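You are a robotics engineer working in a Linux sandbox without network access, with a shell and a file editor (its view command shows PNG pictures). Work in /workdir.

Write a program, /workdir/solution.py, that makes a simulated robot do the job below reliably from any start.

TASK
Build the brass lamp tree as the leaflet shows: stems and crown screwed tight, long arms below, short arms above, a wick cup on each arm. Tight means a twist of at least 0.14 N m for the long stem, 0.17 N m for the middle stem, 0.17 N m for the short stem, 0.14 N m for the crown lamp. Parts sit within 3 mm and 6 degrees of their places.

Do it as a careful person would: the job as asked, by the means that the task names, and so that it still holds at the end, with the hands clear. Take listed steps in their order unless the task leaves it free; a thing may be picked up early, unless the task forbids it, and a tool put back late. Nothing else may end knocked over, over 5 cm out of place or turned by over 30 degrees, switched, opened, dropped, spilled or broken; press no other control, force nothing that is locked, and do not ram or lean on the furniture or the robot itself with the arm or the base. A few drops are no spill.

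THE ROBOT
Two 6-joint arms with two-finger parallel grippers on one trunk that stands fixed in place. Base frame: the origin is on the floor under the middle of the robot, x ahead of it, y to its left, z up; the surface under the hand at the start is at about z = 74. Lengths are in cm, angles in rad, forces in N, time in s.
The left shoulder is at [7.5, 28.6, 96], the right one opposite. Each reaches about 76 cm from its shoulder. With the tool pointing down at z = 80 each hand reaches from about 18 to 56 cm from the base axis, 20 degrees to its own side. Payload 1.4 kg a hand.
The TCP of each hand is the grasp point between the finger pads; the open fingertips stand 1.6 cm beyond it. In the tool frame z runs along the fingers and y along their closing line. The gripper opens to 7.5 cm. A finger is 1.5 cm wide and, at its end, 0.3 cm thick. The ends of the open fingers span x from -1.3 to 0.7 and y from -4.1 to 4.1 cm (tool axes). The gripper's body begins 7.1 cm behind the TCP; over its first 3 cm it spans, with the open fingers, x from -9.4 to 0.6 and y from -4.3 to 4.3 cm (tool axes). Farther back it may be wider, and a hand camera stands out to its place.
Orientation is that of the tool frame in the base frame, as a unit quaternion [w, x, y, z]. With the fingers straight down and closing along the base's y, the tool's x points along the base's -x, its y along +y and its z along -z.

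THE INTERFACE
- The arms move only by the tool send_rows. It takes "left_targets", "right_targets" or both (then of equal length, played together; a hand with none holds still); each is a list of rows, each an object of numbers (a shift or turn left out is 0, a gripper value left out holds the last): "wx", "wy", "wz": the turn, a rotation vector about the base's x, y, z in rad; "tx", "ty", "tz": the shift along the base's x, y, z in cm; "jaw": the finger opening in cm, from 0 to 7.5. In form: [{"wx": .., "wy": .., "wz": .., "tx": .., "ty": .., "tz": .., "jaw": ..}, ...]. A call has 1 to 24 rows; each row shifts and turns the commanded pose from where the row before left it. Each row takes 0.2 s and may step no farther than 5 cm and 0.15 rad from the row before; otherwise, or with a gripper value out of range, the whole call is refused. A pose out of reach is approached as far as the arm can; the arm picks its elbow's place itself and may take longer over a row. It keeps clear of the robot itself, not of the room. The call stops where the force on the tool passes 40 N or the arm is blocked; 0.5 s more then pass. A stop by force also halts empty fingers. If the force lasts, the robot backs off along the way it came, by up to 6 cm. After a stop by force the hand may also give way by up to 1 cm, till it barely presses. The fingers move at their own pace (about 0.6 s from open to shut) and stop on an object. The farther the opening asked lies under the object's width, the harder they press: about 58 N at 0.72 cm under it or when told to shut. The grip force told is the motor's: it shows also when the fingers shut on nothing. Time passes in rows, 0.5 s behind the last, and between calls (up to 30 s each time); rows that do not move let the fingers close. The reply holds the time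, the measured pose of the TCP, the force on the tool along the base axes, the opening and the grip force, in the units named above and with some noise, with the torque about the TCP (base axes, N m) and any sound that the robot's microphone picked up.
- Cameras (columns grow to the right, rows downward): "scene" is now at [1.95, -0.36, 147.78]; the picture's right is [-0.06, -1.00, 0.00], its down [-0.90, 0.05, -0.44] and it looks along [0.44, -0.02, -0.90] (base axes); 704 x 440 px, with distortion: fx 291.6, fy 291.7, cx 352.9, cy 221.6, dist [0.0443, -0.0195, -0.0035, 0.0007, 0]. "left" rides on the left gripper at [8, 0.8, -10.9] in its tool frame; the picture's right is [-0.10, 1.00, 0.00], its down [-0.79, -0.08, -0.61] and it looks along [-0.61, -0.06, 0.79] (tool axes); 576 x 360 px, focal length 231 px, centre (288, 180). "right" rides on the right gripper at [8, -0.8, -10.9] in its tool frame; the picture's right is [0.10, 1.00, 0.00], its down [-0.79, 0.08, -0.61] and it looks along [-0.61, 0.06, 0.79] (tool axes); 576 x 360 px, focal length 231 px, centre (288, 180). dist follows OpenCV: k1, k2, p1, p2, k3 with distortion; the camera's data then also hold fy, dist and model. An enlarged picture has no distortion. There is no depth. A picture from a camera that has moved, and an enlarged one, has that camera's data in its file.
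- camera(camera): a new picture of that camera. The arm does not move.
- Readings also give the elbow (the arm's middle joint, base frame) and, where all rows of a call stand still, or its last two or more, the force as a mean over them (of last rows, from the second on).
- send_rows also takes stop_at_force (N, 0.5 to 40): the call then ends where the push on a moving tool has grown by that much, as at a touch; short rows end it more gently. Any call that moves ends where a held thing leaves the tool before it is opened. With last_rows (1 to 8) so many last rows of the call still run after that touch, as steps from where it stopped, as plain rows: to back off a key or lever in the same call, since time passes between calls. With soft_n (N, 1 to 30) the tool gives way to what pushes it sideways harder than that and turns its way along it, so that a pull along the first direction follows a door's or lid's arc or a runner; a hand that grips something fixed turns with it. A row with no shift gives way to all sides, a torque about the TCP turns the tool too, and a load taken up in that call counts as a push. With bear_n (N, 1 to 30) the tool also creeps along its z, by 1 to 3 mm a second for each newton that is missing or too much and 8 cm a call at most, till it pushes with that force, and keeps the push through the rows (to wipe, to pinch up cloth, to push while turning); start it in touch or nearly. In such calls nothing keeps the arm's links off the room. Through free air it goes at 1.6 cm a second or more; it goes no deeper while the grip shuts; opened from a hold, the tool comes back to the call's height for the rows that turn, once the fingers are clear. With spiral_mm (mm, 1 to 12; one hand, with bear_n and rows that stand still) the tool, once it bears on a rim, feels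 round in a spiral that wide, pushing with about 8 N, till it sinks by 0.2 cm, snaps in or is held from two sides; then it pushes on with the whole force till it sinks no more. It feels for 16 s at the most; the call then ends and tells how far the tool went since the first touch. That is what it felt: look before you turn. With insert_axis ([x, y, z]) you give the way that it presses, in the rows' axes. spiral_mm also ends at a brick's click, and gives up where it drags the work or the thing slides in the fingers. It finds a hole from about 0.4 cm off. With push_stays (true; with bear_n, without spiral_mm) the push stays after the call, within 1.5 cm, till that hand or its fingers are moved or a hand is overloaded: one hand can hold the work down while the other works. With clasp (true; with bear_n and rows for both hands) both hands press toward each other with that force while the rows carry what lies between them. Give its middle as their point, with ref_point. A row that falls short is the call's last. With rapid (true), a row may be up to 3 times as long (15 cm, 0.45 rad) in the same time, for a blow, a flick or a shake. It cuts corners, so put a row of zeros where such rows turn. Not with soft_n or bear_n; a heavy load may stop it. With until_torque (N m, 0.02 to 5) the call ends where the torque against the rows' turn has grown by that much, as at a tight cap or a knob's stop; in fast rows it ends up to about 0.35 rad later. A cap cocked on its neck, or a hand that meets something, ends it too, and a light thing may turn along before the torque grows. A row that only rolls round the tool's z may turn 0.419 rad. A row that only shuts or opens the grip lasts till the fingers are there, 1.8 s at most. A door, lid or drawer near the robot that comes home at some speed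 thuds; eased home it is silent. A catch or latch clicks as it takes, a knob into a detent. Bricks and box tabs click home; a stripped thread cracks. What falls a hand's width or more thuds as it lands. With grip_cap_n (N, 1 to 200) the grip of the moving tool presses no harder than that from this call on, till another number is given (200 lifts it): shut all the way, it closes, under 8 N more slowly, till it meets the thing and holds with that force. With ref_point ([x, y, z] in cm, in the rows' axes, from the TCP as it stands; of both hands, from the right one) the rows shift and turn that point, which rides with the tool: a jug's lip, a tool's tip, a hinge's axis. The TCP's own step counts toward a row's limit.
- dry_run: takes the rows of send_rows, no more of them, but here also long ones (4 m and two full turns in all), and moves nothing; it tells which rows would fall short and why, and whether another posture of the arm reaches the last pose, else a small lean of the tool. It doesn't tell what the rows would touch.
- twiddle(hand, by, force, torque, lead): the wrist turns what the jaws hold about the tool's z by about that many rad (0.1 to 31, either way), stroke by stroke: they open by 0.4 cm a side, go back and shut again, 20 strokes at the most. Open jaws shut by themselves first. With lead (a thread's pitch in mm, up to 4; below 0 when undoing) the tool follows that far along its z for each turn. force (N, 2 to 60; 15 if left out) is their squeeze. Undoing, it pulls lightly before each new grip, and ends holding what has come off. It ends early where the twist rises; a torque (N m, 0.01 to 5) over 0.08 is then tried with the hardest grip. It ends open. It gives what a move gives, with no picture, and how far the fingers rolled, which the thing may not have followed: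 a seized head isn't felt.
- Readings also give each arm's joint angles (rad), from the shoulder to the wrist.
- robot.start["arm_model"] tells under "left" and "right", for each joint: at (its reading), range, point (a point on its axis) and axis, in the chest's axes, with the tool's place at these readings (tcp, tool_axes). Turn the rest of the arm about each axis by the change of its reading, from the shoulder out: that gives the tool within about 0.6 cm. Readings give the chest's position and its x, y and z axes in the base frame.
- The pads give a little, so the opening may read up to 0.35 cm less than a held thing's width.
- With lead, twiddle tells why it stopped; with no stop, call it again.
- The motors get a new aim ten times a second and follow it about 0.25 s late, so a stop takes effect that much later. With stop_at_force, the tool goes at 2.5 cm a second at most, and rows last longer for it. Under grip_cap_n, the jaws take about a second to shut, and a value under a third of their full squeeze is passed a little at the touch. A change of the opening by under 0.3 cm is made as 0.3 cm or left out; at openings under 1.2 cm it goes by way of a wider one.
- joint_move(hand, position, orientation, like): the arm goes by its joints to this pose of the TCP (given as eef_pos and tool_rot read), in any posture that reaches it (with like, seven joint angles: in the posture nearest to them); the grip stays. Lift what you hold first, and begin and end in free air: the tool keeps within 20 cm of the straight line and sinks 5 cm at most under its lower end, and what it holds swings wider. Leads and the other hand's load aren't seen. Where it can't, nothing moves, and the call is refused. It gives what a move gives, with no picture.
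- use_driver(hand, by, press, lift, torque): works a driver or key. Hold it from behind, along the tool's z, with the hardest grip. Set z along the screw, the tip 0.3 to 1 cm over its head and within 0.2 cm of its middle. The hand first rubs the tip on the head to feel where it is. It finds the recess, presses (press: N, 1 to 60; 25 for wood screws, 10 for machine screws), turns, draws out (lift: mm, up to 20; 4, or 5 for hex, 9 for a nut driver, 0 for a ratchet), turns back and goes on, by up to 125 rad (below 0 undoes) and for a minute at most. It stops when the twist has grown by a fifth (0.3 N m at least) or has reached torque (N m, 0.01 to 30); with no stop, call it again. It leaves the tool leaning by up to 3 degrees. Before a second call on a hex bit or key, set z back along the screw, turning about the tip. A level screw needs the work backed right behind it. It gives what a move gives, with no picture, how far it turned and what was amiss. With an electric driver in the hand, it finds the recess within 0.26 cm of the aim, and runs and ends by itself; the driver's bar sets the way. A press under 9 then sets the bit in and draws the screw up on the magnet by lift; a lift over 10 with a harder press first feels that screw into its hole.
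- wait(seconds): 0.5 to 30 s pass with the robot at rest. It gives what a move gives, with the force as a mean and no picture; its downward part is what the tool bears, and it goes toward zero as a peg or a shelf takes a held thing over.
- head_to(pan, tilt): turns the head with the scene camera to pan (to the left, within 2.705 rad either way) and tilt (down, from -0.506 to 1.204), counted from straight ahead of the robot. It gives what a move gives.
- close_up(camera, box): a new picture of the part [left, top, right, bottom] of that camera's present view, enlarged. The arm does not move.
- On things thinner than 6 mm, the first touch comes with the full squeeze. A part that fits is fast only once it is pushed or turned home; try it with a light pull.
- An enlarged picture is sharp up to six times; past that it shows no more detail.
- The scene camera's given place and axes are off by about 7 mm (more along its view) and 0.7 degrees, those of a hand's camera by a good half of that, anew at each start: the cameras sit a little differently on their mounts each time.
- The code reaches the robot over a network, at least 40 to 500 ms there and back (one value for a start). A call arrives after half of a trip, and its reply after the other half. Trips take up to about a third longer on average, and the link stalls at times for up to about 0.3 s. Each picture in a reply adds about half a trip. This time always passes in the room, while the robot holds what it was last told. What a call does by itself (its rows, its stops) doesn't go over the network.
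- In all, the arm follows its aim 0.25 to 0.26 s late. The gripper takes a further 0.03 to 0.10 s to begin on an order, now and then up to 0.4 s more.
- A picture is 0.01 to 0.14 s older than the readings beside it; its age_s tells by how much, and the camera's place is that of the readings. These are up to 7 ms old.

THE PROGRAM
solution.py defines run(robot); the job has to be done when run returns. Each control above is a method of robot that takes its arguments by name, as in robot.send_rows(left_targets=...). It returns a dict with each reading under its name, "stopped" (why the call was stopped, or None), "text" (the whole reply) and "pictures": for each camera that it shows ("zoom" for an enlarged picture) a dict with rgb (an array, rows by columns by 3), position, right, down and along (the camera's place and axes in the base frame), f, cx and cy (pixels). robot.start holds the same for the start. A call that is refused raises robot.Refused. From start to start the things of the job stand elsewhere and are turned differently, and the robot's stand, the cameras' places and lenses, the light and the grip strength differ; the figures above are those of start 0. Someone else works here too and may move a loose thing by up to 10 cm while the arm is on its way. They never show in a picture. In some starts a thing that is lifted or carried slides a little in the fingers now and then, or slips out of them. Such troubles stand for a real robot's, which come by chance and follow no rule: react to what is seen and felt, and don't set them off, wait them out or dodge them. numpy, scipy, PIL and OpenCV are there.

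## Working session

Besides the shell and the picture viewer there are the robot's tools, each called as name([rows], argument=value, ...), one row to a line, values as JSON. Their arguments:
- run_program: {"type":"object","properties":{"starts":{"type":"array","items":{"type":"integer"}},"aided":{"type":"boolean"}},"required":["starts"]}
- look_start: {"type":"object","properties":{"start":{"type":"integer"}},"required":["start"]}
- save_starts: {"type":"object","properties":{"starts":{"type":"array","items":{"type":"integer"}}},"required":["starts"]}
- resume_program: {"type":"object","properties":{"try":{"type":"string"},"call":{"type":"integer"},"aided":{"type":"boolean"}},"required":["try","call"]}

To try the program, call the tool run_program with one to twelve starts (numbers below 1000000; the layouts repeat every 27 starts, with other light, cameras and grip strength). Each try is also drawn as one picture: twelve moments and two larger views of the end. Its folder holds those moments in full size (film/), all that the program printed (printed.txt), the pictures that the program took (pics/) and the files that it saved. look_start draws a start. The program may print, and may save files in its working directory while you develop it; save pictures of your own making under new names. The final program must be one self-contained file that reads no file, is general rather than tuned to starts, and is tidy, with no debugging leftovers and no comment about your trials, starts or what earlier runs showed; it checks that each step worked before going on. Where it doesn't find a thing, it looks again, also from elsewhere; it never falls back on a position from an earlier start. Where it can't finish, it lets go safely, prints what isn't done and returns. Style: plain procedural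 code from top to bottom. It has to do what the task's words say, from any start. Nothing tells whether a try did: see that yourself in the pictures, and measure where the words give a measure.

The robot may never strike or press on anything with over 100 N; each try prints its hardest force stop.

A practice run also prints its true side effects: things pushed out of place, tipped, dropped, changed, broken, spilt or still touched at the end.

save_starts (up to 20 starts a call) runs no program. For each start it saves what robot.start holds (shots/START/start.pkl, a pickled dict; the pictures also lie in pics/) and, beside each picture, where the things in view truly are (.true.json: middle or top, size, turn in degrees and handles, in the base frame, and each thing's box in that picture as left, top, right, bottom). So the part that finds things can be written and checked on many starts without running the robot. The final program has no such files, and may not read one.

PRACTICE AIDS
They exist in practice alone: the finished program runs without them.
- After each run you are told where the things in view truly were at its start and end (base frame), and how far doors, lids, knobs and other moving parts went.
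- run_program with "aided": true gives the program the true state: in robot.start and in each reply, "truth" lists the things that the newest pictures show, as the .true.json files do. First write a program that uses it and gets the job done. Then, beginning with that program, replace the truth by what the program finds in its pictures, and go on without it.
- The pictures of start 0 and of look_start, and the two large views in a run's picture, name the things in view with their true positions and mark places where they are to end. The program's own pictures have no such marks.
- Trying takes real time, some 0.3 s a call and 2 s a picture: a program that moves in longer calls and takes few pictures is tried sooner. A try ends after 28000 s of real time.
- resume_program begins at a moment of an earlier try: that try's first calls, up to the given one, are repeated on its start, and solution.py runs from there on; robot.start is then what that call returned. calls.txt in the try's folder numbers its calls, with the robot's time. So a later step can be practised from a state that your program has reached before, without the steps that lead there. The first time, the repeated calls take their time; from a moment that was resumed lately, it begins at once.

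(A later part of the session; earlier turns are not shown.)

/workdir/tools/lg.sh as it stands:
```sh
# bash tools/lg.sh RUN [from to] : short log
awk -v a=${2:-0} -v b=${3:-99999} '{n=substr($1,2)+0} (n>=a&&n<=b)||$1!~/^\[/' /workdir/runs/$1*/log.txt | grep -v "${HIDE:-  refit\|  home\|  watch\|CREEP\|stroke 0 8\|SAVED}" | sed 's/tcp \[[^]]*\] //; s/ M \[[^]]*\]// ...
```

```bash
cd /workdir && cat src/10_base.py src/60_motion.py
```

```text
import os
from contextlib import suppress

os.environ.setdefault("OPENBLAS_NUM_THREADS", "1")

import cv2
import numpy as np
from scipy.interpolate import CubicSpline
from scipy.sparse.csgraph import dijkstra
from scipy.spatial.distance import cdist
from scipy.spatial.transform import Rotation

cv2.setNumThreads(1)

TABLE = 74.0
SIDE = {"left": 1, "right": -1}
OTHER = {"left": "right", "right": "left"}
UP = np.array([0.0, 0.0, 1.0])
RANDOM = np.random.default_rng(0)


# ---------------------------------------------------------------- poses (4 x 4, or stacks of them)

def rot(vector):
    return cv2.Rodrigues(np.array(vector, float))[0]


def rotvec(R):
    return Rotation.from_matrix(R).as_rotvec()


def pose(R=None, at=(0, 0, 0)):
    R, at = np.eye(3) if R is None else R, np.asarray(at, float)
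    T = np.zeros(np.broadcast_shapes(R.shape[:-2], at.shape[:-1]) + (4, 4))
    T[..., :3, :3], T[..., :3, 3], T[..., 3, 3] = R, at, 1
    return T


def shift(x, y, z):
    return pose(at=np.stack(np.broadcast_arrays(x, y, z), -1))


def turn(axis, angle):
    """A turn about x, y or z (axis 0, 1 or 2)."""
    i, j = (axis + 1) % 3, (axis + 2) % 3
    T = np.zeros(np.shape(angle) + (4, 4))
    T[..., axis, axis] = T[..., 3, 3] = 1
    T[..., i, i] = T[..., j, j] = np.cos(angle)
    T[..., j, i] = np.sin(angle)
    T[..., i, j] = -T[..., j, i]
    return T


def inverse(T):
    R = np.swapaxes(T[..., :3, :3], -1, -2)
    return pose(R, -(R @ T[..., :3, 3:])[..., 0])


def apply(T, points):
    if T.ndim == 2:
        return np.asarray(points) @ T[:3, :3].T + T[:3, 3]
    return np.asarray(points) @ np.swapaxes(T[..., :3, :3], -1, -2) + T[..., None, :3, 3]


def moved(T, by):
    T = T.copy()
    T[..., :3, 3] += by
    return T


def nudged(T, step):
    """T shifted by step[:3] and turned about its own origin by step[3:]."""
    return pose(rot(step[3:]) @ T[:3, :3], T[:3, 3] + step[:3])


def difference(T, origin):
    """The step that nudges origin to T."""
    return np.r_[T[:3, 3] - origin[:3, 3], rotvec(T[:3, :3] @ origin[:3, :3].T)]


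def norm(v):
    return np.sqrt(np.einsum("...i,...i", v, v))


def unit(v):
    v = np.asarray(v, float)
    return v / (norm(v)[..., None] + 1e-12)


def angle_between(a, b):
    return np.arccos(np.clip(np.sum(unit(a) * unit(b), -1), -1, 1))


def swing(a, b):
    """The least rotation that takes direction a to direction b."""
    return rot(unit(np.cross(a, b)) * angle_between(a, b))


def wrap(angle, period=2 * np.pi):
    return (angle + period / 2) % period - period / 2


# ---------------------------------------------------------------- moving the arms
# An arm's errors are the offsets of its joints' readings, the shift and turn of its shoulder, and how much
# each joint sags. Besides, friction leaves each joint short of its aim by bias + way * friction, which is
# added to the aims and learnt anew from every move.

USUAL_ERRORS = np.r_[0, 0, 0, 0, 0, -0.01, 0, 0, -0.1, 0, -0.013, 0, 0, 2.2e-4, 0.4e-4, 5.4e-4, 8e-4, 0]
ERROR_SPREADS = np.r_[0.007, 0.004, 0.005, 0.04, 0.03, 0.04, 1.4, 1, 0.3, 0.004, 0.005, 0.015, np.full(6, 1e-4)]
FRICTION = np.array([0.0075, 0.0045, 0.005, 0.017, 0.014, 0.0135])
FRICTION_BY_LEVER = np.array([0, 5.2e-4, 5.5e-4, 2e-4, 6e-4, 0])
USUAL_BIAS = np.array([0, -0.003, -0.0035, -0.001, 0, 0.003])
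STIFFNESS = np.array([7000, 7000, 7000, 950, 900, 1000])
JOINT_SCATTER = np.array([0.002, 0.0025, 0.003, 0.002, 0.0015, 0.002])
PARKED = {side: np.array([1.5 * sign, 0, 1.55, 1.3, 0, 0]) for side, sign in SIDE.items()}


def check(worked, trouble):
    """A step that fails raises RuntimeError; the robot then looks again and plans anew."""
    if not worked:
        raise RuntimeError(trouble)


def read_joints(reply, side):
    """Joint angles, made finer with the tool pose that is read beside them."""
    j, s = reply[side + "_joint angles"], SIDE[side]
    q = np.array([-s * j[0], j[1], j[3], j[4], s * (j[5] - np.pi / 2), -s * j[6]])
    T = pose(Rotation.from_quat(np.roll(reply[side + "_tool_rot"], -1)).as_matrix(), reply[side + "_eef_pos"])
    weights = np.repeat([0.06, 0.6], 3)
    J = jacobian(SHOULDERS[side], q) * weights[:, None]
    return q + np.linalg.solve(J.T @ J + np.eye(6), J.T @ (weights * difference(T, forward(SHOULDERS[side], q))))


def jacobian_at(base, q, point):
    """How the joints move and turn a point of the tool."""
    J = jacobian(base, q)
    J[:3] += np.cross(J[3:].T, forward(base, q)[:3, :3] @ point).T
    return J


def sag_levers(q):
    return -jacobian_at(np.eye(4), q, (-4, 0, -9))[2]


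def make_hand(robot, side):
    """A hand is the frame of its tool, with all that is known of its arm."""
    hand = {"robot": robot, "side": side, "parent": None, "held": None, "errors": USUAL_ERRORS.copy(),
            "bias": np.zeros(6), "friction": np.zeros(6), "reply": robot.start,
            "aim": forward(SHOULDERS[side], read_joints(robot.start, side))}
    hand["camera"] = make_camera(side, robot.start["pictures"][side], camera_mount(side), hand)
    reset_base(hand)
    return hand


def reset_base(hand):
    """Drops the correction that pictures gave for the place where the hand was."""
    hand["base"] = nudged(SHOULDERS[hand["side"]], hand["errors"][6:12])
    take_readings(hand, hand["reply"])


def take_readings(hand, reply):
    read = read_joints(reply, hand["side"])
    offset = hand["errors"][:6] + hand["errors"][12:] * sag_levers(read)
    hand.update(q=read + offset, offset=offset, jaw=reply[hand["side"] + "_gripper_width"], reply=reply)
    hand["T"] = forward(hand["base"], hand["q"])
    arm = carry_balls(inverse(hand["T"]), arm_balls(hand["base"], hand["q"]))
    hand["shape"] = ball_shape(np.vstack([gripper_balls(hand["jaw"]), arm]))


def learn_errors(hand, sightings):
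    """Fits the arm's errors to sightings: joint readings, the tool's true pose and its covariance."""
    for _ in range(5):
        errors = hand["errors"]
        base = nudged(SHOULDERS[hand["side"]], errors[6:12])
        hessian = np.diag(ERROR_SPREADS ** -2)
        gradient = hessian @ (USUAL_ERRORS - errors)
        for read, T, covariance in sightings:
            q = read + errors[:6] + errors[12:] * sag_levers(read)
            J, by_base = jacobian(base, q), np.eye(6)
            by_base[:3, 3:] = np.cross(np.eye(3), T[:3, 3] - base[:3, 3]).T
            A = np.hstack([J, by_base, J * sag_levers(read)])
            miss = difference(T, forward(base, q))
            weight = np.linalg.inv(2 * covariance + np.diag(np.repeat([0.07, 0.003], 3) ** 2))
            weight /= np.sqrt(1 + miss @ weight @ miss / 12)
            hessian, gradient = hessian + A.T @ weight @ A, gradient + A.T @ weight @ miss
        hand["errors"] = errors + np.linalg.solve(hessian, gradient)
    reset_base(hand)


def joint_room(hand, q):
    """How far the nearest joint is from the end of its range, or from folding the hand onto the upper arm."""
    room = np.array(np.minimum(q - hand["offset"] - LOWEST, HIGHEST + hand["offset"] - q).min(-1))
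    folded = (room > 0) & (q[..., 2] + q[..., 3] > 2.8)
    if folded.any():
        frames = links(hand["base"], q[folded])
        outmost = apply(inverse(frames[1]) @ frames[-1], OUTMOST[:, :3])
        gap = norm(outmost - np.maximum(outmost[..., 2:], 0) * UP) - OUTMOST[:, 3]
        room[folded] = np.minimum(room[folded], (gap.min(-1) - 6.5) / 20)
    return room


def send(hand, steps, **options):
    """Sends the tool's aim through poses, and the jaws to openings. Tells why it was stopped, if it was."""
    for first in range(0, len(steps), 24):
        rows, aim = [], hand["aim"]
        for step in steps[first:first + 24]:
            if np.ndim(step):
                rows.append(dict(zip(("tx", "ty", "tz", "wx", "wy", "wz"), difference(step, aim).tolist())))
                aim = step
            else:
                rows.append({"jaw": float(step)})
        take_readings(hand, hand["robot"].send_rows(**{hand["side"] + "_targets": rows}, **options))
        if hand["reply"]["stopped"] or "out of reach" in hand["reply"]["text"]:
            hand["aim"] = forward(SHOULDERS[hand["side"]], hand["q"] - hand["offset"])
            return hand["reply"]["stopped"] or "out of reach"
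        hand["aim"] = aim
    return None


def restate_aim(hand):
    """Gives the arm its aim as a whole pose, since stops and many small steps leave it known only roughly."""
    if joint_room(hand, joints_for(SHOULDERS[hand["side"]], hand["aim"]) + hand["offset"]) > 0.08:
        quaternion = np.roll(Rotation.from_matrix(hand["aim"][:3, :3]).as_quat(), 1)
        with suppress(hand["robot"].Refused):
            take_readings(hand, hand["robot"].joint_move(hand=hand["side"], position=hand["aim"][:3, 3].tolist(), orientation=quaternion.tolist(),
                                                         like=hand["reply"][hand["side"] + "_joint angles"]))


def aims_through(hand, corners, pace=1.0):
    """Aims of the tool, a row apart, that take the joints' aims along straight lines through these corners."""
    base, aims = SHOULDERS[hand["side"]], []
    corners = np.clip([joints_for(base, hand["aim"]), *(corners - hand["offset"])], LOWEST - [0, 0, 0.05, 0, 0, 0], HIGHEST)
    for a, b in zip(corners, corners[1:]):
        J = jacobian(base, np.linspace(a, b, 9))
        count = int(max(norm(J[:, :3] @ (b - a)).max() / 4.6, norm(J[:, 3:] @ (b - a)).max() / 0.14) / pace) + 1
        aims += list(forward(base, np.linspace(a, b, count + 1)[1:]))
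    return aims


def droop(hand, q, carrying=True):
    """How far the aims must lie from the joints to bear the arm and its load."""
    weight = WEIGHTS[hand["held"]["kind"]] * carrying if hand["held"] else 0
    return USUAL_BIAS + hand["bias"] + weight * jacobian(hand["base"], q)[2] / STIFFNESS


def follow(hand, path, pace=1.0, free=True, carrying=True, before=(), after=(), may_stop=False, **options):
    """Moves the joints through a path, making up for their friction; free says that the tool touches nothing."""
    corners, here, way = [], hand["q"], np.full(6, np.nan)
    for q in path:
        last_way, way = way, np.sign(q - here) * (abs(q - here) > 0.0005)
        lag = droop(hand, q, carrying) + way * (FRICTION + FRICTION_BY_LEVER * abs(sag_levers(q)) + hand["friction"])
        if np.any(way != last_way):
            corners.append(here + lag)
        corners.append(q + lag)
        last, here = here, q
    aims = aims_through(hand, corners, pace)
    stopped = send(hand, [*before, *aims, *after] + aims[-1:] * (1 + (abs(here - last).max() > 0.05)), rapid=pace > 1, **options)
    check(may_stop or not stopped, "the " + hand["side"] + " arm was stopped: " + str(stopped))
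    check(may_stop or abs(here - hand["q"]).max() < 0.25, "the " + hand["side"] + " arm does not follow")
    if free:
        surprise = np.clip(here - hand["q"], -0.03, 0.03) * abs(way) * 0.65
        surprise += 0.003 * way * (way * (hand["q"] - last) < np.minimum(0.0015, 0.4 * abs(here - last)))
        friction = np.clip(hand["friction"] + 0.3 * surprise * way, -0.006, 0.012)
        hand["bias"] = np.clip(hand["bias"] + surprise - way * (friction - hand["friction"]), -0.06, 0.06)
        hand["friction"] = friction


def glide(hand, goal, pace=0.3, **options):
    """Takes the tool straight to a pose."""
    step = difference(goal, hand["T"])
    count = int(max(norm(step[:3]) / 2, norm(step[3:]) / 0.13)) + 1
    follow(hand, [joints_for(hand["base"], nudged(hand["T"], step * (k + 1) / count)) for k in range(count)], pace, **options)


def set_jaws(hand, jaw, **options):
    """Aims the joints at where they stand, so that the arm neither presses nor springs, and moves the jaws."""
    aims = aims_through(hand, [hand["q"] + droop(hand, hand["q"], False)])
    send(hand, [*aims, aims[-1], jaw], **options)


def home_in(hand, goal, point=(0, 0, 0), within=(0.08, 0.08, 0.12), turned_within=0.012, tries=7):
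    """Brings the tool to a pose, most exactly at that point of it, by the joints that do it best."""
    weights = 1 / np.r_[within, np.full(3, turned_within)]
    choices = (np.arange(1, 64)[:, None] >> np.arange(6)) % 2
    for _ in range(tries):
        miss = weights * difference(goal @ shift(*point), hand["T"] @ shift(*point))
        if norm(miss[:3]) < 1 and norm(miss[3:]) < 2:
            break
        J = weights[:, None] * jacobian_at(hand["base"], hand["q"], point)
        steps = np.linalg.pinv(J * choices[:, None], 1e-3) @ miss
        cost = norm(steps @ J.T - miss) ** 2 + choices @ (0.3 * (norm(J.T) * JOINT_SCATTER) ** 2 + 0.02)
        follow(hand, [hand["q"] + np.clip(steps[np.argmin(cost)], -0.2, 0.2)])
```

```bash
cd /workdir && cat src/80_skills.py src/90_main.py
```

```text
# ---------------------------------------------------------------- handling things

FULL_GRIP, CROWN_GRIP = 200, 30
PITCH, THREAD, UNSCREWED = 0.125, 0.5, 0.8


def reparent(frame, parent):
    frame.update(T=placed(frame) if parent is None else inverse(placed(parent)) @ placed(frame), parent=parent)


def come_to(world, hand, thing, grasp, jaw):
    """Brings the fingers to a loose thing, led by the hand's camera."""
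    reset_base(hand)
    world["in work"], name = thing, "the " + thing["kind"]
    travel_to(world, hand, backed_off(thing["T"] @ grasp, STAND_OFF), jaw)
    if is_screened(world, hand, backed_off(thing["T"] @ grasp[None], 2.4), thing)[0]:
        find_hand(world, hand)
    check(look_at(world, hand, thing), name + " is not where it was")
    check(joint_room(hand, joints_for(hand["base"], thing["T"] @ grasp)) > 0, name + " is out of reach")
    home_in(hand, backed_off(thing["T"] @ grasp, 2.4), within=(0.25, 0.25, 0.6), turned_within=0.03)
    check(look_at(world, hand, thing), name + " is not before the fingers")
    home_in(hand, backed_off(thing["T"] @ grasp, 1.2), (0, 0, 1), (0.3, 0.3, 0.5), 0.03)
    check(norm((backed_off(thing["T"] @ grasp, 1.2) - hand["T"])[:3, 3]) < 1, "the hand does not get to " + name)
    glide(hand, backed_off(thing["T"] @ grasp, 0.1))
    home_in(hand, thing["T"] @ grasp, (0, 0, 1), (0.15, 0.15, 0.13), 0.02, 4)


def pick(world, plan):
    """Grips a loose thing as planned and lifts it."""
    hand, thing, grasp, name = plan["hand"], plan["thing"], plan["grasp"], "the " + plan["thing"]["kind"]
    say('PICK', name, hand['side'], middle(thing).round(1), 'up %.2f w %.2f lean %.0f cost %.2f' % (thing['T'][2, 2], plan['width'], np.degrees(np.arccos(-(thing['T'] @ grasp)[2, 2])), plan['cost']), 'elbow %.2f' % joints_for(hand['base'], thing['T'] @ grasp)[2])  # DEV
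    world["strays"] = []
    note_strays(world)
    come_to(world, hand, thing, grasp, roomy_opening(world, hand, thing["T"] @ grasp, plan["width"]))
    set_jaws(hand, 0, grip_cap_n=FULL_GRIP)
    say('  jaw', hand['jaw'])  # DEV
    check(max(0.25, plan["width"] - 1 - 2 * thing["troubles"]) < hand["jaw"] < plan["width"] + 0.3, "the fingers missed " + name)
    world["loose"] = without(world["loose"], thing)
    miss = difference(inverse(thing["T"] @ grasp) @ hand["T"], np.eye(4))
    thing.update(T=inverse(grasp @ shift(miss[0], 0, miss[2]) @ turn(1, miss[4])), parent=hand)
    hand["held"] = thing
    above = moved(hand["T"], 3.5 * UP)
    glide(hand, above)
    home_in(hand, above, within=(2, 2, 1), turned_within=0.1)
    check(look_at(world, hand, thing), name + " slipped")


def sweep(world, thing):
    """Sweeps a thing that no grasp reaches out of its corner with the fingertips."""
    hand = nearest_hand(world, middle(thing))
    start, way = plan_sweep(world, hand, thing)
    say('SWEEP', thing['kind'], middle(thing).round(1), way.round(1), 'lean %.0f' % np.degrees(np.arccos(-start[2, 2])))  # DEV
    come_to(world, hand, thing, inverse(thing["T"]) @ start, opening_for(0))
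    glide(hand, moved(hand["T"], -0.2 * UP), 0.1, free=False)
    glide(hand, moved(hand["T"], way - 0.1 * UP), 0.1, free=False)
    glide(hand, moved(hand["T"], STAND_OFF * UP), free=False)
    thing["T"] = moved(thing["T"], way)


def let_go(world, hand):
    """Opens the fingers and lifts them off the thing that they held."""
    reparent(hand["held"], None)
    hand["held"] = None
    set_jaws(hand, roomy_opening(world, hand, hand["T"], hand["jaw"]))
    glide(hand, backed_off(hand["T"], STAND_OFF))


def set_down(world, hand, goal):
    """Stands the held thing on the table in that pose; by feel, if the camera can't make it out."""
    thing = hand["held"]
    say('SET DOWN', goal[:3, 3].round(1), 'up %.2f' % goal[2, 2])  # DEV
    note_strays(world)
    balls = [carry_balls(goal @ inverse(thing["T"]), gripper_balls(opening_for(hand["jaw"]))), carry_balls(goal, skin_balls(thing["shape"]))]
    check(gaps(np.vstack(balls), world["strays"], 1, floor=0) > 0, "something lies where the " + thing["kind"] + " is to go")
    travel_to(world, hand, moved(goal, STAND_OFF * UP) @ inverse(thing["T"]))
    seen, T = look_at(world, hand, thing), goal @ inverse(thing["T"])
    if seen:
        glide(hand, moved(T, 0.7 * UP))
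        home_in(hand, moved(T, 0.5 * UP), within=(0.5, 0.5, 0.3))
    touch = {} if seen else {"stop_at_force": 12, "may_stop": True}
    glide(hand, moved(hand["T"], (T[2, 3] - hand["T"][2, 3] - 0.8) * UP), 0.1, free=False, carrying=False, **touch)
    world["loose"].append(thing)
    let_go(world, hand)
    thing["T"] = moved(thing["T"], (TABLE - points_of(thing)[:, 2].min()) * UP)
    check(look_at(world, hand, thing), "the " + thing["kind"] + " did not stay as it was set down")


def move_aside(world, thing):
    """Sets a thing down where the builder can take it beside the finished tree. Tells whether a hand could."""
    grasps, widths, costs = grasps_for(make_thing(thing["kind"], np.eye(4)))
    plan = plan_move(world, thing, grasps, widths, (1 + CARE) * costs + 1 + grasps[:, 2, 2], [world["tree room"]])
    if plan["cost"] < np.inf:
        pick(world, plan)
        set_down(world, plan["hand"], plan["goal"])
    return plan["cost"] < np.inf


def make_way(world, thing):
    """Frees a thing that no grasp reaches: takes a neighbour away, or else sweeps it out, to be looked for anew."""
    around = sorted(without(world["loose"], thing), key=lambda other: norm(middle(other) - middle(thing)))
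    if not any(move_aside(world, other) for other in around if norm(middle(other) - middle(thing)) < 12):
        thing["troubles"] += 1
        sweep(world, thing)
        raise RuntimeError("the " + thing["kind"] + " had to be swept into reach")


def fetch(world, things, parts):
    """Gets one of the things into the builder's hand by a grasp that suits one of the parts, and returns that part.

    If need be, it is set down on the way, by either hand.
    """
    builder, kind = world["builder"], parts[0]["kind"]
    turns = turn(2, np.linspace(0, 2 * np.pi, 1 if kind in ARM_REACH else SLOTS.get(kind, 24), endpoint=False))
    goals = np.vstack([seat_of(part) @ turns for part in parts])
    grasps, widths, risks = grasps_for(make_thing(kind, np.eye(4)), 6000)
    costs = work_costs(builder, RANDOM.choice(goals, len(grasps)) @ grasps, widths, world["tree"] + [BODY], (1 + CARE) * risks, 3000)
    check(np.isfinite(costs).any(), "no grasp suits the place of the " + kind)
    costs = np.minimum(costs, np.where(grasps[:, 2, 2] < -0.35, costs.min() + risks + 1.5, np.inf))
    ready = [a[np.isfinite(costs)] for a in (grasps, widths, costs)]
    for _ in range(6):
        plan = direct = cheapest(plan_carry(world, builder, thing, goals, care=CARE) for thing in things)
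        if direct["cost"] > costs.min() + 1.2:
            plan = cheapest([direct] + [plan_move(world, thing, *ready) for thing in things])
        if plan["cost"] == np.inf:
            make_way(world, things[0])
            continue
        pick(world, plan)
        if plan is direct:
            part = parts[plan["choice"] // len(turns)]
            part["seat"] = part["seat"] @ turns[plan["choice"] % len(turns)]
            return part
        set_down(world, plan["hand"], plan["goal"])
        things = [plan["thing"]]
    raise RuntimeError("the " + kind + " does not come to hand")


def seat_of(part):
    return placed(part["parent"]) @ part["seat"]


def insert(world, hand, part):
    """Lowers the held thing onto the seat of a part, or onto the start of its thread."""
    thing, kind = hand["held"], part["kind"]
    rise = TAB if kind in ARM_REACH else STUD + HUB_HEIGHT * (kind in SLOTS)
    tip = shift(0, 0, -TAB * (kind in ARM_REACH))
    depth, leeway = 0.4 if kind in TWISTS else rise, 0.045 if kind in ARM_REACH else 0.09

    def mouth():
        return seat_of(part) @ shift(0, 0, rise) @ tip

    def tool_at(x, y, z):
        return mouth() @ shift(x, y, z) @ inverse(thing["T"] @ tip)

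    def tip_place():
        return (inverse(mouth()) @ placed(thing) @ tip)[:3, 3]

    def by_shoulder(q, up):
        return q + [0, up / jacobian_at(hand["base"], q, (thing["T"] @ tip)[:3, 3])[2, 1], 0, 0, 0, 0]

    def tell(text): say(' ', text, (10 * tip_place()).round(1), (1e3 * difference(placed(thing) @ tip, mouth())[3:]).round(0), brief(hand))  # DEV
    say('INSERT', kind, 'lean %.0f' % np.degrees(np.arccos(-tool_at(0, 0, 0)[2, 2])))  # DEV
    take_places(world, joints_for(hand["base"], tool_at(0, 0, 1.8)), None, seat_of(part)[:3, 3])
    check(watch(world, hand, thing, GRIP_PLAY, part), "the " + kind + " or its seat has moved")
    home_in(hand, tool_at(0, 0, 0.9), (thing["T"] @ tip)[:3, 3], (0.3, 0.3, 0.4), 0.02)
    drift = np.zeros(2)
    for aside in 0.08 * np.array([(0, 0), (0, 0), (0, 1), (0, -1), (1, 0), (-1, 0)]):
        for k in range(3):
            landing = joints_for(hand["base"], tool_at(*(aside - drift), 0))
            over = forward(hand["base"], by_shoulder(landing, np.clip(tip_place()[2], 0.35, 0.55)))
            if k and norm(((over - hand["T"]) @ thing["T"] @ tip)[:2, 3]) < 1.25 * leeway:
                break
            home_in(hand, over, (thing["T"] @ tip)[:3, 3], (leeway, leeway, 0.17))
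            if k < 2:
                check(watch(world, hand, thing, GRIP_PLAY, part), "the " + kind + " or its seat has moved")
        tell('over')  # DEV
        follow(hand, [by_shoulder(hand["q"], -0.7 - tip_place()[2])], 0.06, free=False)
        drift += np.clip(0.7 * (tip_place()[:2] - aside), -0.07, 0.07)
        tell('down')  # DEV
        if tip_place()[2] > -0.42:
            watch(world, hand, thing, GRIP_PLAY, part)
            tell('seen')  # DEV
        if tip_place()[2] < -0.23:
            break
        follow(hand, [by_shoulder(hand["q"], 0.6)], 0.2, free=False)
    check(tip_place()[2] < -0.23, "the " + kind + " does not go in")
    for push in (0.4, 1.2, 2.4):
        glide(hand, tool_at(0, 0, -depth - push), 0.15, free=False, carrying=False)
        tell('pushed')  # DEV
        if tip_place()[2] < 0.1 - depth:
            break
    watch(world, hand, thing, GRIP_PLAY, part)
    tell('seen')  # DEV
    if norm(tip_place()[:2]) > 0.45 or tip_place()[2] > -min(0.5 * depth, 0.6):
        glide(hand, moved(hand["T"], (depth + 1.5) * UP), free=False)
        raise RuntimeError("the " + kind + " is not in its place")


def is_seated(world, part, highest=0.2):
    """Whether the cameras show a part upright on its seat, or at most so high above it; None if they don't show it."""
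    if not watch(world, world["builder"], part, ((0.1, 0.1, 0.3), 0.05), part):
        return None
    off = inverse(part["seat"]) @ part["T"]
    say('SEAT', part['kind'], (10 * off[:3, 3]).round(1), (1e3 * rotvec(off[:3, :3])).round(0))  # DEV
    return bool(norm(off[:2, 3]) < 0.25 and -0.3 < off[2, 3] < highest and angle_between(off[:3, 2], UP) < 0.09)


def mount(world, part):
    """Puts the thing in the builder's hand in as a part of the tree, and sees that it sits there."""
    hand, kind = world["builder"], part["kind"]
    insert(world, hand, part)
    part["T"] = inverse(placed(part["parent"])) @ placed(hand["held"])
    world["tree"].append(part)
    let_go(world, hand)
    check(is_seated(world, part, UNSCREWED if kind in TWISTS else 0.2), "the " + kind + " does not sit in its place")


def screw_down(world, part):
    """Turns a part home in long strokes, and at last bit by bit, until the twist has grown well beyond the one asked for."""
    hand, kind = world["builder"], part["kind"]
    width, grip = (5.6, CROWN_GRIP) if kind == "crown" else (2.16, FULL_GRIP)
    wide = min(width + 2.5, WIDE_OPEN)
    take_places(world, joints_for(hand["base"], moved(plan_stroke(hand, part)[0], 2.8 * UP)), wide, seat_of(part)[:3, 3])
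    check(is_seated(world, part, UNSCREWED), "the " + kind + " is not on its thread")
    stroke, height = plan_stroke(hand, part), (inverse(part["seat"]) @ part["T"])[2, 3]
    home_in(hand, moved(stroke[0], 2 * UP), within=(0.4, 0.4, 1), turned_within=0.03)
    glide(hand, stroke[0])
    twists, sunk, at = [0], 0, 0
    for _ in range(80):
        easy_steps = int((min(height, THREAD) - 0.05 - sunk) / PITCH * 2 * np.pi / STROKE_STEP)
        end = min(at + max(easy_steps, 2 if twists[-1] > 0.08 else 6), len(stroke) - 1)
        depths = np.minimum(sunk + (np.arange(len(stroke)) - at) * STROKE_STEP / (2 * np.pi) * PITCH, height)
        q = joints_for(hand["base"], moved(stroke, -(depths + 0.1)[:, None] * UP))
        follow(hand, list(q[end:at:-4][::-1]), 1.5, free=False, before=[0] * (at == 0), may_stop=True, grip_cap_n=grip)
        check(abs(hand["jaw"] - width) < 0.5, "the fingers missed the " + kind)
        twist = hand["reply"][hand["side"] + "_wrist_torque"][2]
        world["free twists"] += [twist] * (easy_steps > 11)
        twists.append(twist - np.median(world["free twists"]))
        say('  stroke', at, end, '%.2f' % sunk, hand['jaw'], twist, lagof(hand)[5])  # DEV
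        tight = min(twists[-2:]) > 1.3 * TWISTS[kind]
        if tight:
            break
        sunk, at = depths[end], end
        if end > len(stroke) - 3:
            follow(hand, list(q[:end:6][::-1]), 2.3, free=False, before=[wide])
            at = 0
    set_jaws(hand, wide)
    glide(hand, moved(hand["T"], 3 * UP))
    part["T"] = part["seat"]
    check(tight, "the " + kind + " does not get tight")


# ---------------------------------------------------------------- building the tree

ELBOW_ROOM, MOST_TROUBLES = 13, 30
HUB_DRAG = 0.12  # how far a hub turns along while the stem above it is tightened


def choose_site(world):
    """Settles which hand builds the tree and where: near its shoulder, with few parts in the way or out of its reach."""
    spots = free_spots(world, world["boards"] + world["fixtures"], 6.8)[:, :2]
    parts = np.array([middle(thing)[:2] for thing in world["loose"] if thing["kind"] != "foot"])
    crowding = np.clip((ELBOW_ROOM + 1 - cdist(spots, parts)), 0, 1).sum(1) + 0.03 * abs(spots[:, 1]) + np.maximum(31 - spots[:, 0], 0)
    costs = np.array([crowding + ((norm(spots - base[:2, 3]) - 31) / 4.5) ** 4 + np.sum(norm(parts - base[:2, 3]) > 60)
                      for base in SHOULDERS.values()])
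    side, best = np.unravel_index(np.argmin(costs), costs.shape)
    world.update(builder=list(world["hands"].values())[side], site=spots[best])
    world["helper"] = world["hands"][OTHER[world["builder"]["side"]]]
    world["tree room"] = {"T": shift(*world["site"], TABLE), "shape": TREE_ROOM}
    say('SITE', world['builder']['side'], world['site'].round(1), 'D %.1f crowd %.1f cost %.1f' % (norm(world['site'] - world['builder']['base'][:2, 3]), crowding[best], costs.min()))  # DEV


def is_in_the_way(world, thing):
    """Whether a thing lies too near the site, or could hardly be taken once the tree stands there."""
    return (norm(middle(thing)[:2] - world["site"]) < ELBOW_ROOM
            or all(len(ways_to_take(world, world[role], thing, 0, [world["tree room"]])[0]) < 8 for role in ("builder", "helper")))


def stand_foot(world, foot, part):
    """Clears the site as far as the hands can, and stands the foot on it."""
    things = [thing for thing in without(world["loose"], foot) if is_in_the_way(world, thing)]
    things.sort(key=lambda thing: norm(middle(thing)[:2] - world["site"]))
    for _ in range(2):
        things = [thing for thing in things if is_in_the_way(world, thing) and not move_aside(world, thing)]
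    check(all(norm(points_of(thing)[:, :2] - world["site"]).min() > 6.5 for thing in things), "the site can't be cleared")
    goals = shift(*world["site"], TABLE) @ turn(2, np.arange(24) * np.pi / 12)
    for _ in range(4):
        plan = cheapest(plan_carry(world, hand, foot, goals) for hand in world["hands"].values())
        if plan["cost"] < np.inf:
            break
        if not move_aside(world, foot):
            make_way(world, foot)
    check(plan["cost"] < np.inf, "no grasp takes the foot to its site")
    pick(world, plan)
    set_down(world, plan["hand"], plan["goal"])
    part["T"] = shift(*foot["T"][:2, 3], TABLE)
    world.update(loose=without(world["loose"], foot), tree=[part])


def turn_seat(world, hub):
    """Turns the lower hub's slots half away from the builder, and one of the upper hub's midway between two of them."""
    x, y, _ = apply(inverse(placed(hub["parent"])), world["builder"]["base"][:3, 3])
    if hub["kind"] == "three-slot hub":
        x, y, _ = (inverse(placed(hub["parent"])) @ placed(world["tree"][2]))[:3, 0]
    hub["T"] = hub["seat"] = shift(*hub["seat"][:3, 3]) @ turn(2, np.arctan2(y, x) + np.pi / 4 + HUB_DRAG)


def due_parts(world):
    """The parts that are not done, in the leaflet's order."""
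    return [part for part in world["parts"] if not part["done"]]


def add_part(world):
    """Does the next step of the leaflet. An arm may go into any free slot of its hub; those that lie flat have first choice."""
    begun = [part for part in world["tree"] if not part["done"]]
    part = (begun + due_parts(world))[0]
    kind = part["kind"]
    if not begun:
        things = sorted((thing for thing in world["loose"] if thing["kind"] == kind),
                        key=lambda thing: norm(middle(thing)[:2] - world["site"]) + 100 * thing["troubles"])
        check(things, "no " + kind + " is to be seen")
        if kind == "foot":
            stand_foot(world, things[0], part)
        elif kind in ARM_REACH:
            on_tree = [thing for thing in things if middle(thing)[2] > TABLE + 9]
            flat = [thing for thing in things if thing["T"][2, 2] < 0.7 and thing["troubles"] < 2]
            part = fetch(world, on_tree or flat or things, [other for other in due_parts(world) if other["kind"] == kind])
            mount(world, part)
        else:
            if kind in SLOTS:
                turn_seat(world, part)
            mount(world, fetch(world, things[:1], [part]))
    if kind in TWISTS:
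        screw_down(world, part)
        find_tree(world)
        check(is_seated(world, part), "the " + kind + " is not screwed home")
    part["done"], world["in work"] = True, None


def build_tree(world):
    """Builds as much of the tree as is left, and looks it over."""
    if "site" in world:
        look_again(world)
    else:
        get_ready(world)
        if missing_kinds(world):
            survey(world)
        choose_site(world)
    for _ in due_parts(world):
        save(world, 'w%d' % STATE['n'])  # DEV
        add_part(world)
    look_over_tree(world)
    check(not due_parts(world), "a part seems to have left its place")


def run(robot):
    world = {"robot": robot, "hands": {side: make_hand(robot, side) for side in SIDE}, "parts": lamp_tree(),
             "boards": [], "loose": [], "tree": [], "fixtures": [], "strays": [], "in work": None, "free twists": [0.08]}
    world = STATE.get('world', world)  # DEV
    for job, tries in ((build_tree, MOST_TROUBLES), (clear_hands, 4)):
        for _ in range(tries):
            try:
                job(world)
                break
            except (RuntimeError, robot.Refused) as trouble:
                print("Trouble:", trouble)
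                say('TROUBLE', trouble); save(world, 't%d' % STATE['n'])  # DEV
    left = [part["kind"] for part in due_parts(world)]
    print("Not done: " + ", ".join(left) if left else "The lamp tree is built.")
```

```bash
cd /workdir && HIDE='SAVED\|restate\|CREEP\|refit\|STRAY' W=150 bash tools/lg.sh 037_start94 1440 1600
```

```text
[1440 2416s] home 1 [ 1.2 -2.9 -9.7] -> [-0.5 -1.3 1.5] [-10. -2. 4.]
[1441 2417s] home 1 [-0.6 -1.6 -2. ] -> [-0.3 0.1 1.5] [-0. 3. 0.]
[1444 2417s] thing cup 3 0.71 first 0.71 n 1 [-0.1 0.2 -0.1] [ 0. -5. -0.]
[1444 2417s] watch 3 0.77 [0.66 0.46 0.78] [181. 15. 203.]
[1445 2421s] home 1 [-1.2 -0.7 0. ] -> [-0.4 0.7 -0.7] [ 2. -0. 1.]
[1448 2421s] thing cup 3 0.72 first 0.72 n 1 [-0.1 -0.1 0.1] [-0. -3. 0.]
[1448 2421s] watch 3 0.78 [0.7 0.4 0.77] [182. 16. 183.]
[1448 2421s] over [-0.6 0.1 5. ] [-3. -9. 1.] jaw 3.80 F [3.1, 2.5, -2.3]
[1449 2426s] down [-1.7 -0.1 -4.7] [-6. 21. 3.] jaw 3.80 F [-2.9, -0.3, 0.7]
[1450 2428s] pushed [ -0.4 0.1 -10.5] [-2. -6. 2.] jaw 3.80 F [5.1, 4.2, 1.5]
[1453 2428s] thing cup 3 0.70 first 0.70 n 1 [ 0.4 -0. -0.5] [-0. 10. 0.]
[1453 2428s] watch 3 0.77 [0.69 0.4 0.74] [158. 14. 209.]
[1453 2428s] seen [-0.4 -0.2 -9.7] [26. -4. 8.] jaw 3.80 F [5.1, 4.2, 1.5]
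[1458 2434s] thing cup 3 0.73 first 0.74 n 1 [-0.5 -0.5 0.3] [7. 5. 0.]
[1458 2434s] watch 3 0.80 [0.71 0.76 0.77] [295. 199. 243.]
[1458 2434s] SEAT cup [ 0.3 -0.1 0. ] [-9. 18. 8.]
[1458 2434s] PICK the cup right [39.4 -7.2 75.5] up 0.37 w 3.90 lean 24 cost 0.21 elbow 1.84
[1464 2449s] thing cup 1 0.84 first 0.85 n 1 [-1. 1.8 0. ] [ 0. 0. 10.]
[1465 2451s] home 1 [ 1. 2.8 -9.9] -> [0.5 1.7 1.1] [ 3. -15. 5.]
[1466 2451s] thing cup 1 0.83 first 0.84 n 1 [ 0.7 -1.6 0.2] [-1. -2. -5.]
[1467 2453s] home 1 [ 1.5 0.6 -10.8] -> [-1.3 -0.2 -1.8] [-9. -1. 2.]
[1469 2456s] home 1 [-0. -0.3 -1.6] -> [-0.1 0.4 0.1] [-1. -3. -1.]
[1470 2457s] jaw 3.58
[1471 2459s] home 0 [-0.5 0.2 1.1] -> [-0.5 0.2 1.1] [ 2. -2. 1.]
[1472 2459s] thing cup 1 0.82 first 0.82 n 1 [-0.3 0.3 -0.5] [-8. 5. -7.]
[1472 2459s] INSERT cup lean 45
[1474 2466s] lookout 41 101 1.47 hid 0.11 [ 44. 15. 112.]
[1480 2476s] thing cup 3 0.82 first 0.83 n 1 [-1.2 0.5 -1.8] [-14. -67. -15.]
[1480 2476s] watch 3 0.80 [0.84 0.82 0.83] [205. 174. 221.]
[1482 2481s] home 2 [ 3.4 6.4 -7.7] -> [ 1.2 -1.4 0.4] [-9. -6. 3.]
[1483 2482s] home 1 [ 1.7 -1.9 -3. ] -> [ 0.4 0.5 -1.2] [5. 2. 1.]
[1486 2482s] thing cup 3 0.82 first 0.83 n 1 [ 0.2 -0.1 -0.3] [ 0. -3. 1.]
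[1486 2482s] watch 3 0.80 [0.83 0.82 0.83] [206. 183. 211.]
[1488 2488s] home 2 [ 0.8 1.3 -0.4] -> [ 0.2 -0.3 0.5] [ 5. 4. -1.]
[1491 2488s] thing cup 3 0.82 first 0.82 n 1 [ 0.2 -0.1 -0.3] [ 3. -1. 4.]
[1491 2488s] watch 3 0.80 [0.83 0.83 0.82] [207. 185. 212.]
[1491 2488s] over [ 0.1 -0.2 5.9] [-26. -20. 1.] jaw 3.55 F [-2.2, 0.3, -0.7]
[1492 2494s] down [ 0.3 1.7 -6.9] [39. 19. 1.] jaw 3.55 F [-1.7, 2.6, -0.6]
[1493 2496s] pushed [ 0.7 0.6 -10.3] [ 9. 3. -4.] jaw 3.55 F [-0.8, -5.6, 2.1]
[1496 2496s] thing cup 3 0.80 first 0.81 n 1 [-0.3 0.1 0.7] [-2. 4. -2.]
[1496 2496s] watch 3 0.81 [0.83 0.8 0.82] [207. 183. 207.]
[1496 2496s] seen [ 0.5 -0.1 -9.5] [19. 12. -2.] jaw 3.55 F [-0.8, -5.6, 2.1]
[1501 2502s] thing cup 3 0.76 first 0.77 n 1 [-0.4 0.2 0.3] [-3. -8. 0.]
[1501 2502s] watch 3 0.81 [0.83 0.75 0.81] [258. 214. 284.]
[1501 2502s] SEAT cup [ 0.5 -0.2 0.2] [17. -6. -2.]
[1501 2502s] PICK the cup right [ 77.9 -35.1 75.5] up 0.35 w 3.90 lean 60 cost 3.22 elbow 0.70
[1506 2513s] thing cup 1 0.82 first 0.86 n 1 [ 1.9 -4. -1.6] [ 6. 16. 1.]
[1507 2515s] home 1 [ 9.2 -9.5 -2.9] -> [ 1.3 1.7 -2.5] [0. 5. 2.]
[1508 2515s] thing cup 1 0.86 first 0.87 n 1 [-0.1 1.1 -0.6] [2. 6. 2.]
[1512 2522s] STOPPED send_rows stopped in row 3 (right hand): the arm was blocked (forearm on something outside); the commanded pose is now the measur
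[1512 2522s] TROUBLE the right arm was stopped: stopped in row 3 (right hand): the arm was blocked (forearm on something outside); the commanded pose 
[1534 2546s] FOOT [0.79 0.79] [ 0.7 1. -0. ]
[1536 2556s] lookout 19 96 2.83 hid 0.76 [ 16. 14. 101.]
[1541 2563s] FOOT [0.76 0.76] [-0.1 0.1 0. ]
[1541 2563s] arms 0.79 0.00 [0.8 0. 0.9 0.9 0.8 0.9 0. 0.7 0.6 0. 0.7 0.7] [ 97. 0. 184. 152. 143. 169. 0. 119. 65. 0. 215. 199.]
[1541 2563s] HUB four-slot hub 3 yaw 113.3
[1541 2563s] arms 0.76 0.01 [0.7 0.9 0.8 0.8 0. 0.8 0.7 0.7 0.7] [ 49. 111. 117. 116. 0. 228. 179. 174. 19.]
[1541 2563s] HUB three-slot hub 3 yaw 38.8
[1557 2578s] SURVEY ['cup'] [('cup', ([ 78., -35., 75.]), (0.81))] [[84. 51. 75.]]
[1560 2589s] closer cup [ 77.9 -35. 75.5] 0.78 [0.73 0.78] [276. 271.] low 73.99
[1560 2589s] closer cup [ 77.9 -35. 75.5] 0.81 [0.74 0.78] [274. 271.] low 73.99
[1561 2589s] PICK the cup right [ 77.9 -35. 75.5] up 0.37 w 3.90 lean 59 cost 4.02 elbow 0.60
[1565 2596s] thing cup 1 0.86 first 0.89 n 1 [ 2.4 -0.2 -2.1] [-1. -3. -9.]
[1567 2599s] home 2 [ 4. 2. -17.] -> [0.6 1.4 1.9] [-0. -1. 2.]
[1568 2599s] thing cup 1 0.83 first 0.86 n 1 [-0.9 -3.7 -0.7] [ 2. 6. -2.]
[1575 2609s] home 7 [ 3.2 1.2 -9.6] -> [-1.7 -2.1 -7.4] [ 3. 7. -4.]
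[1579 2616s] home 3 [-2.1 -9.5 0.5] -> [-0.2 0.3 -0.6] [ 2. -3. 2.]
[1580 2617s] jaw 1.93
[1582 2621s] home 1 [ 9.2 -0.2 25.5] -> [-1.6 2.5 -6.1] [-0. 14. 3.]
[1583 2621s] thing cup 1 0.57 first 0.16 n 26 [-3.3 1. 1.4] [-383. 132. 19.]
[1583 2621s] INSERT cup lean 24
[1585 2629s] TROUBLE the right arm does not follow
[1587 2631s] SET DOWN [ 53.3 -52.4 74. ] up 1.00
[1592 2641s] thing cup 1 0.75 first 0.76 n 1 [-0.3 0. 1.6] [ 8. 70. -7.]
[1593 2644s] home 0 [0.2 3.6 0. ] -> [0.2 3.6 0. ] [ 0. -2. 8.]
[1597 2650s] thing cup 1 0.78 first 0.80 n 1 [ 1.2 -0. 1. ] [6. 4. 1.]
Traceback (most recent call last):
 File "solution.py", line 2576, in run
 try: trial(Spy(robot))
 ~~~~~^^^^^^^^^^^^
 File "solution.py", line 2501, in run
 job(world)
 ~~~^^^^^^^
 File "solution.py", line 2489, in build_tree
 add_part(world)
 ~~~~~~~~^^^^^^^
 File "solution.py", line 2470, in add_part
 mount(world, fetch(world, things[:1], [part]))
 ~~~~~^^^^^^^^^^^^^^^^^^^^^^^^^^^^^^^^^^^^^^^^^
 File "solution.py", line 2146, in mount
 insert(world, hand, part)
 ~~~~~~^^^^^^^^^^^^^^^^^^^
 File "solution.py", line 2123, in insert
 glide(hand, tool_at(0, 0, -depth - push), 0.15, free=False, carrying=False)
 ~~~~~^^^^^^^^^^^^^^^^^^^^^^^^^^^^^^^^^^^^^^^^^^^^^^^^^^^^^^^^^^^^^^^^^^^^^^
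 File "solution.py", line 1169, in glide
 follow(hand, [joints_for(hand["base"], nudged(hand["T"], step * (k + 1) / count)) for k in range(count)], pace, **options)
 ~~~~~~^^^^^^^^^^^^^^^^^^^^^^^^^^^^^^^^^^^^^^^^^^^^^^^^^^^^^^^^^^^^^^^^^^^^^^^^^^^^^^^^^^^^^^^^^^^^^^^^^^^^^^^^^^^^^^^^^^^^
 File "solution.py", line 2582, in follow
 q0=hand['q'];r=_follow(hand,path,pace,free,**k)
 ~~~~~~~^^^^^^^^^^^^^^^^^^^^^^^^^
 File "solution.py", line 1154, in follow
 stopped = send(hand, [*before, *aims, *after] + aims[-1:] * (1 + (abs(here - last).max() > 0.05)), rapid=pace > 1, **options)
 File "solution.py", line 1109, in send
 take_readings(hand, hand["robot"].send_rows(**{hand["side"] + "_targets": rows}, **options))
 ~~~~~~~~~~~~~~~~~~~~~~~^^^^^^^^^^^^^^^^^^^^^^^^^^^^^^^^^^^^^^^^^^^^^^^^
 File "solution.py", line 2535, in call
 out=getattr(s.r,n)(**k);STATE['n']+=1;STATE['clock']=out.get('clock',STATE['clock'])
 File "solution.py", line 2513, in ring
 def ring(*a): raise TimeUp()
 ^^^^^^^^^^^^^^
<run_path>.TimeUp
```

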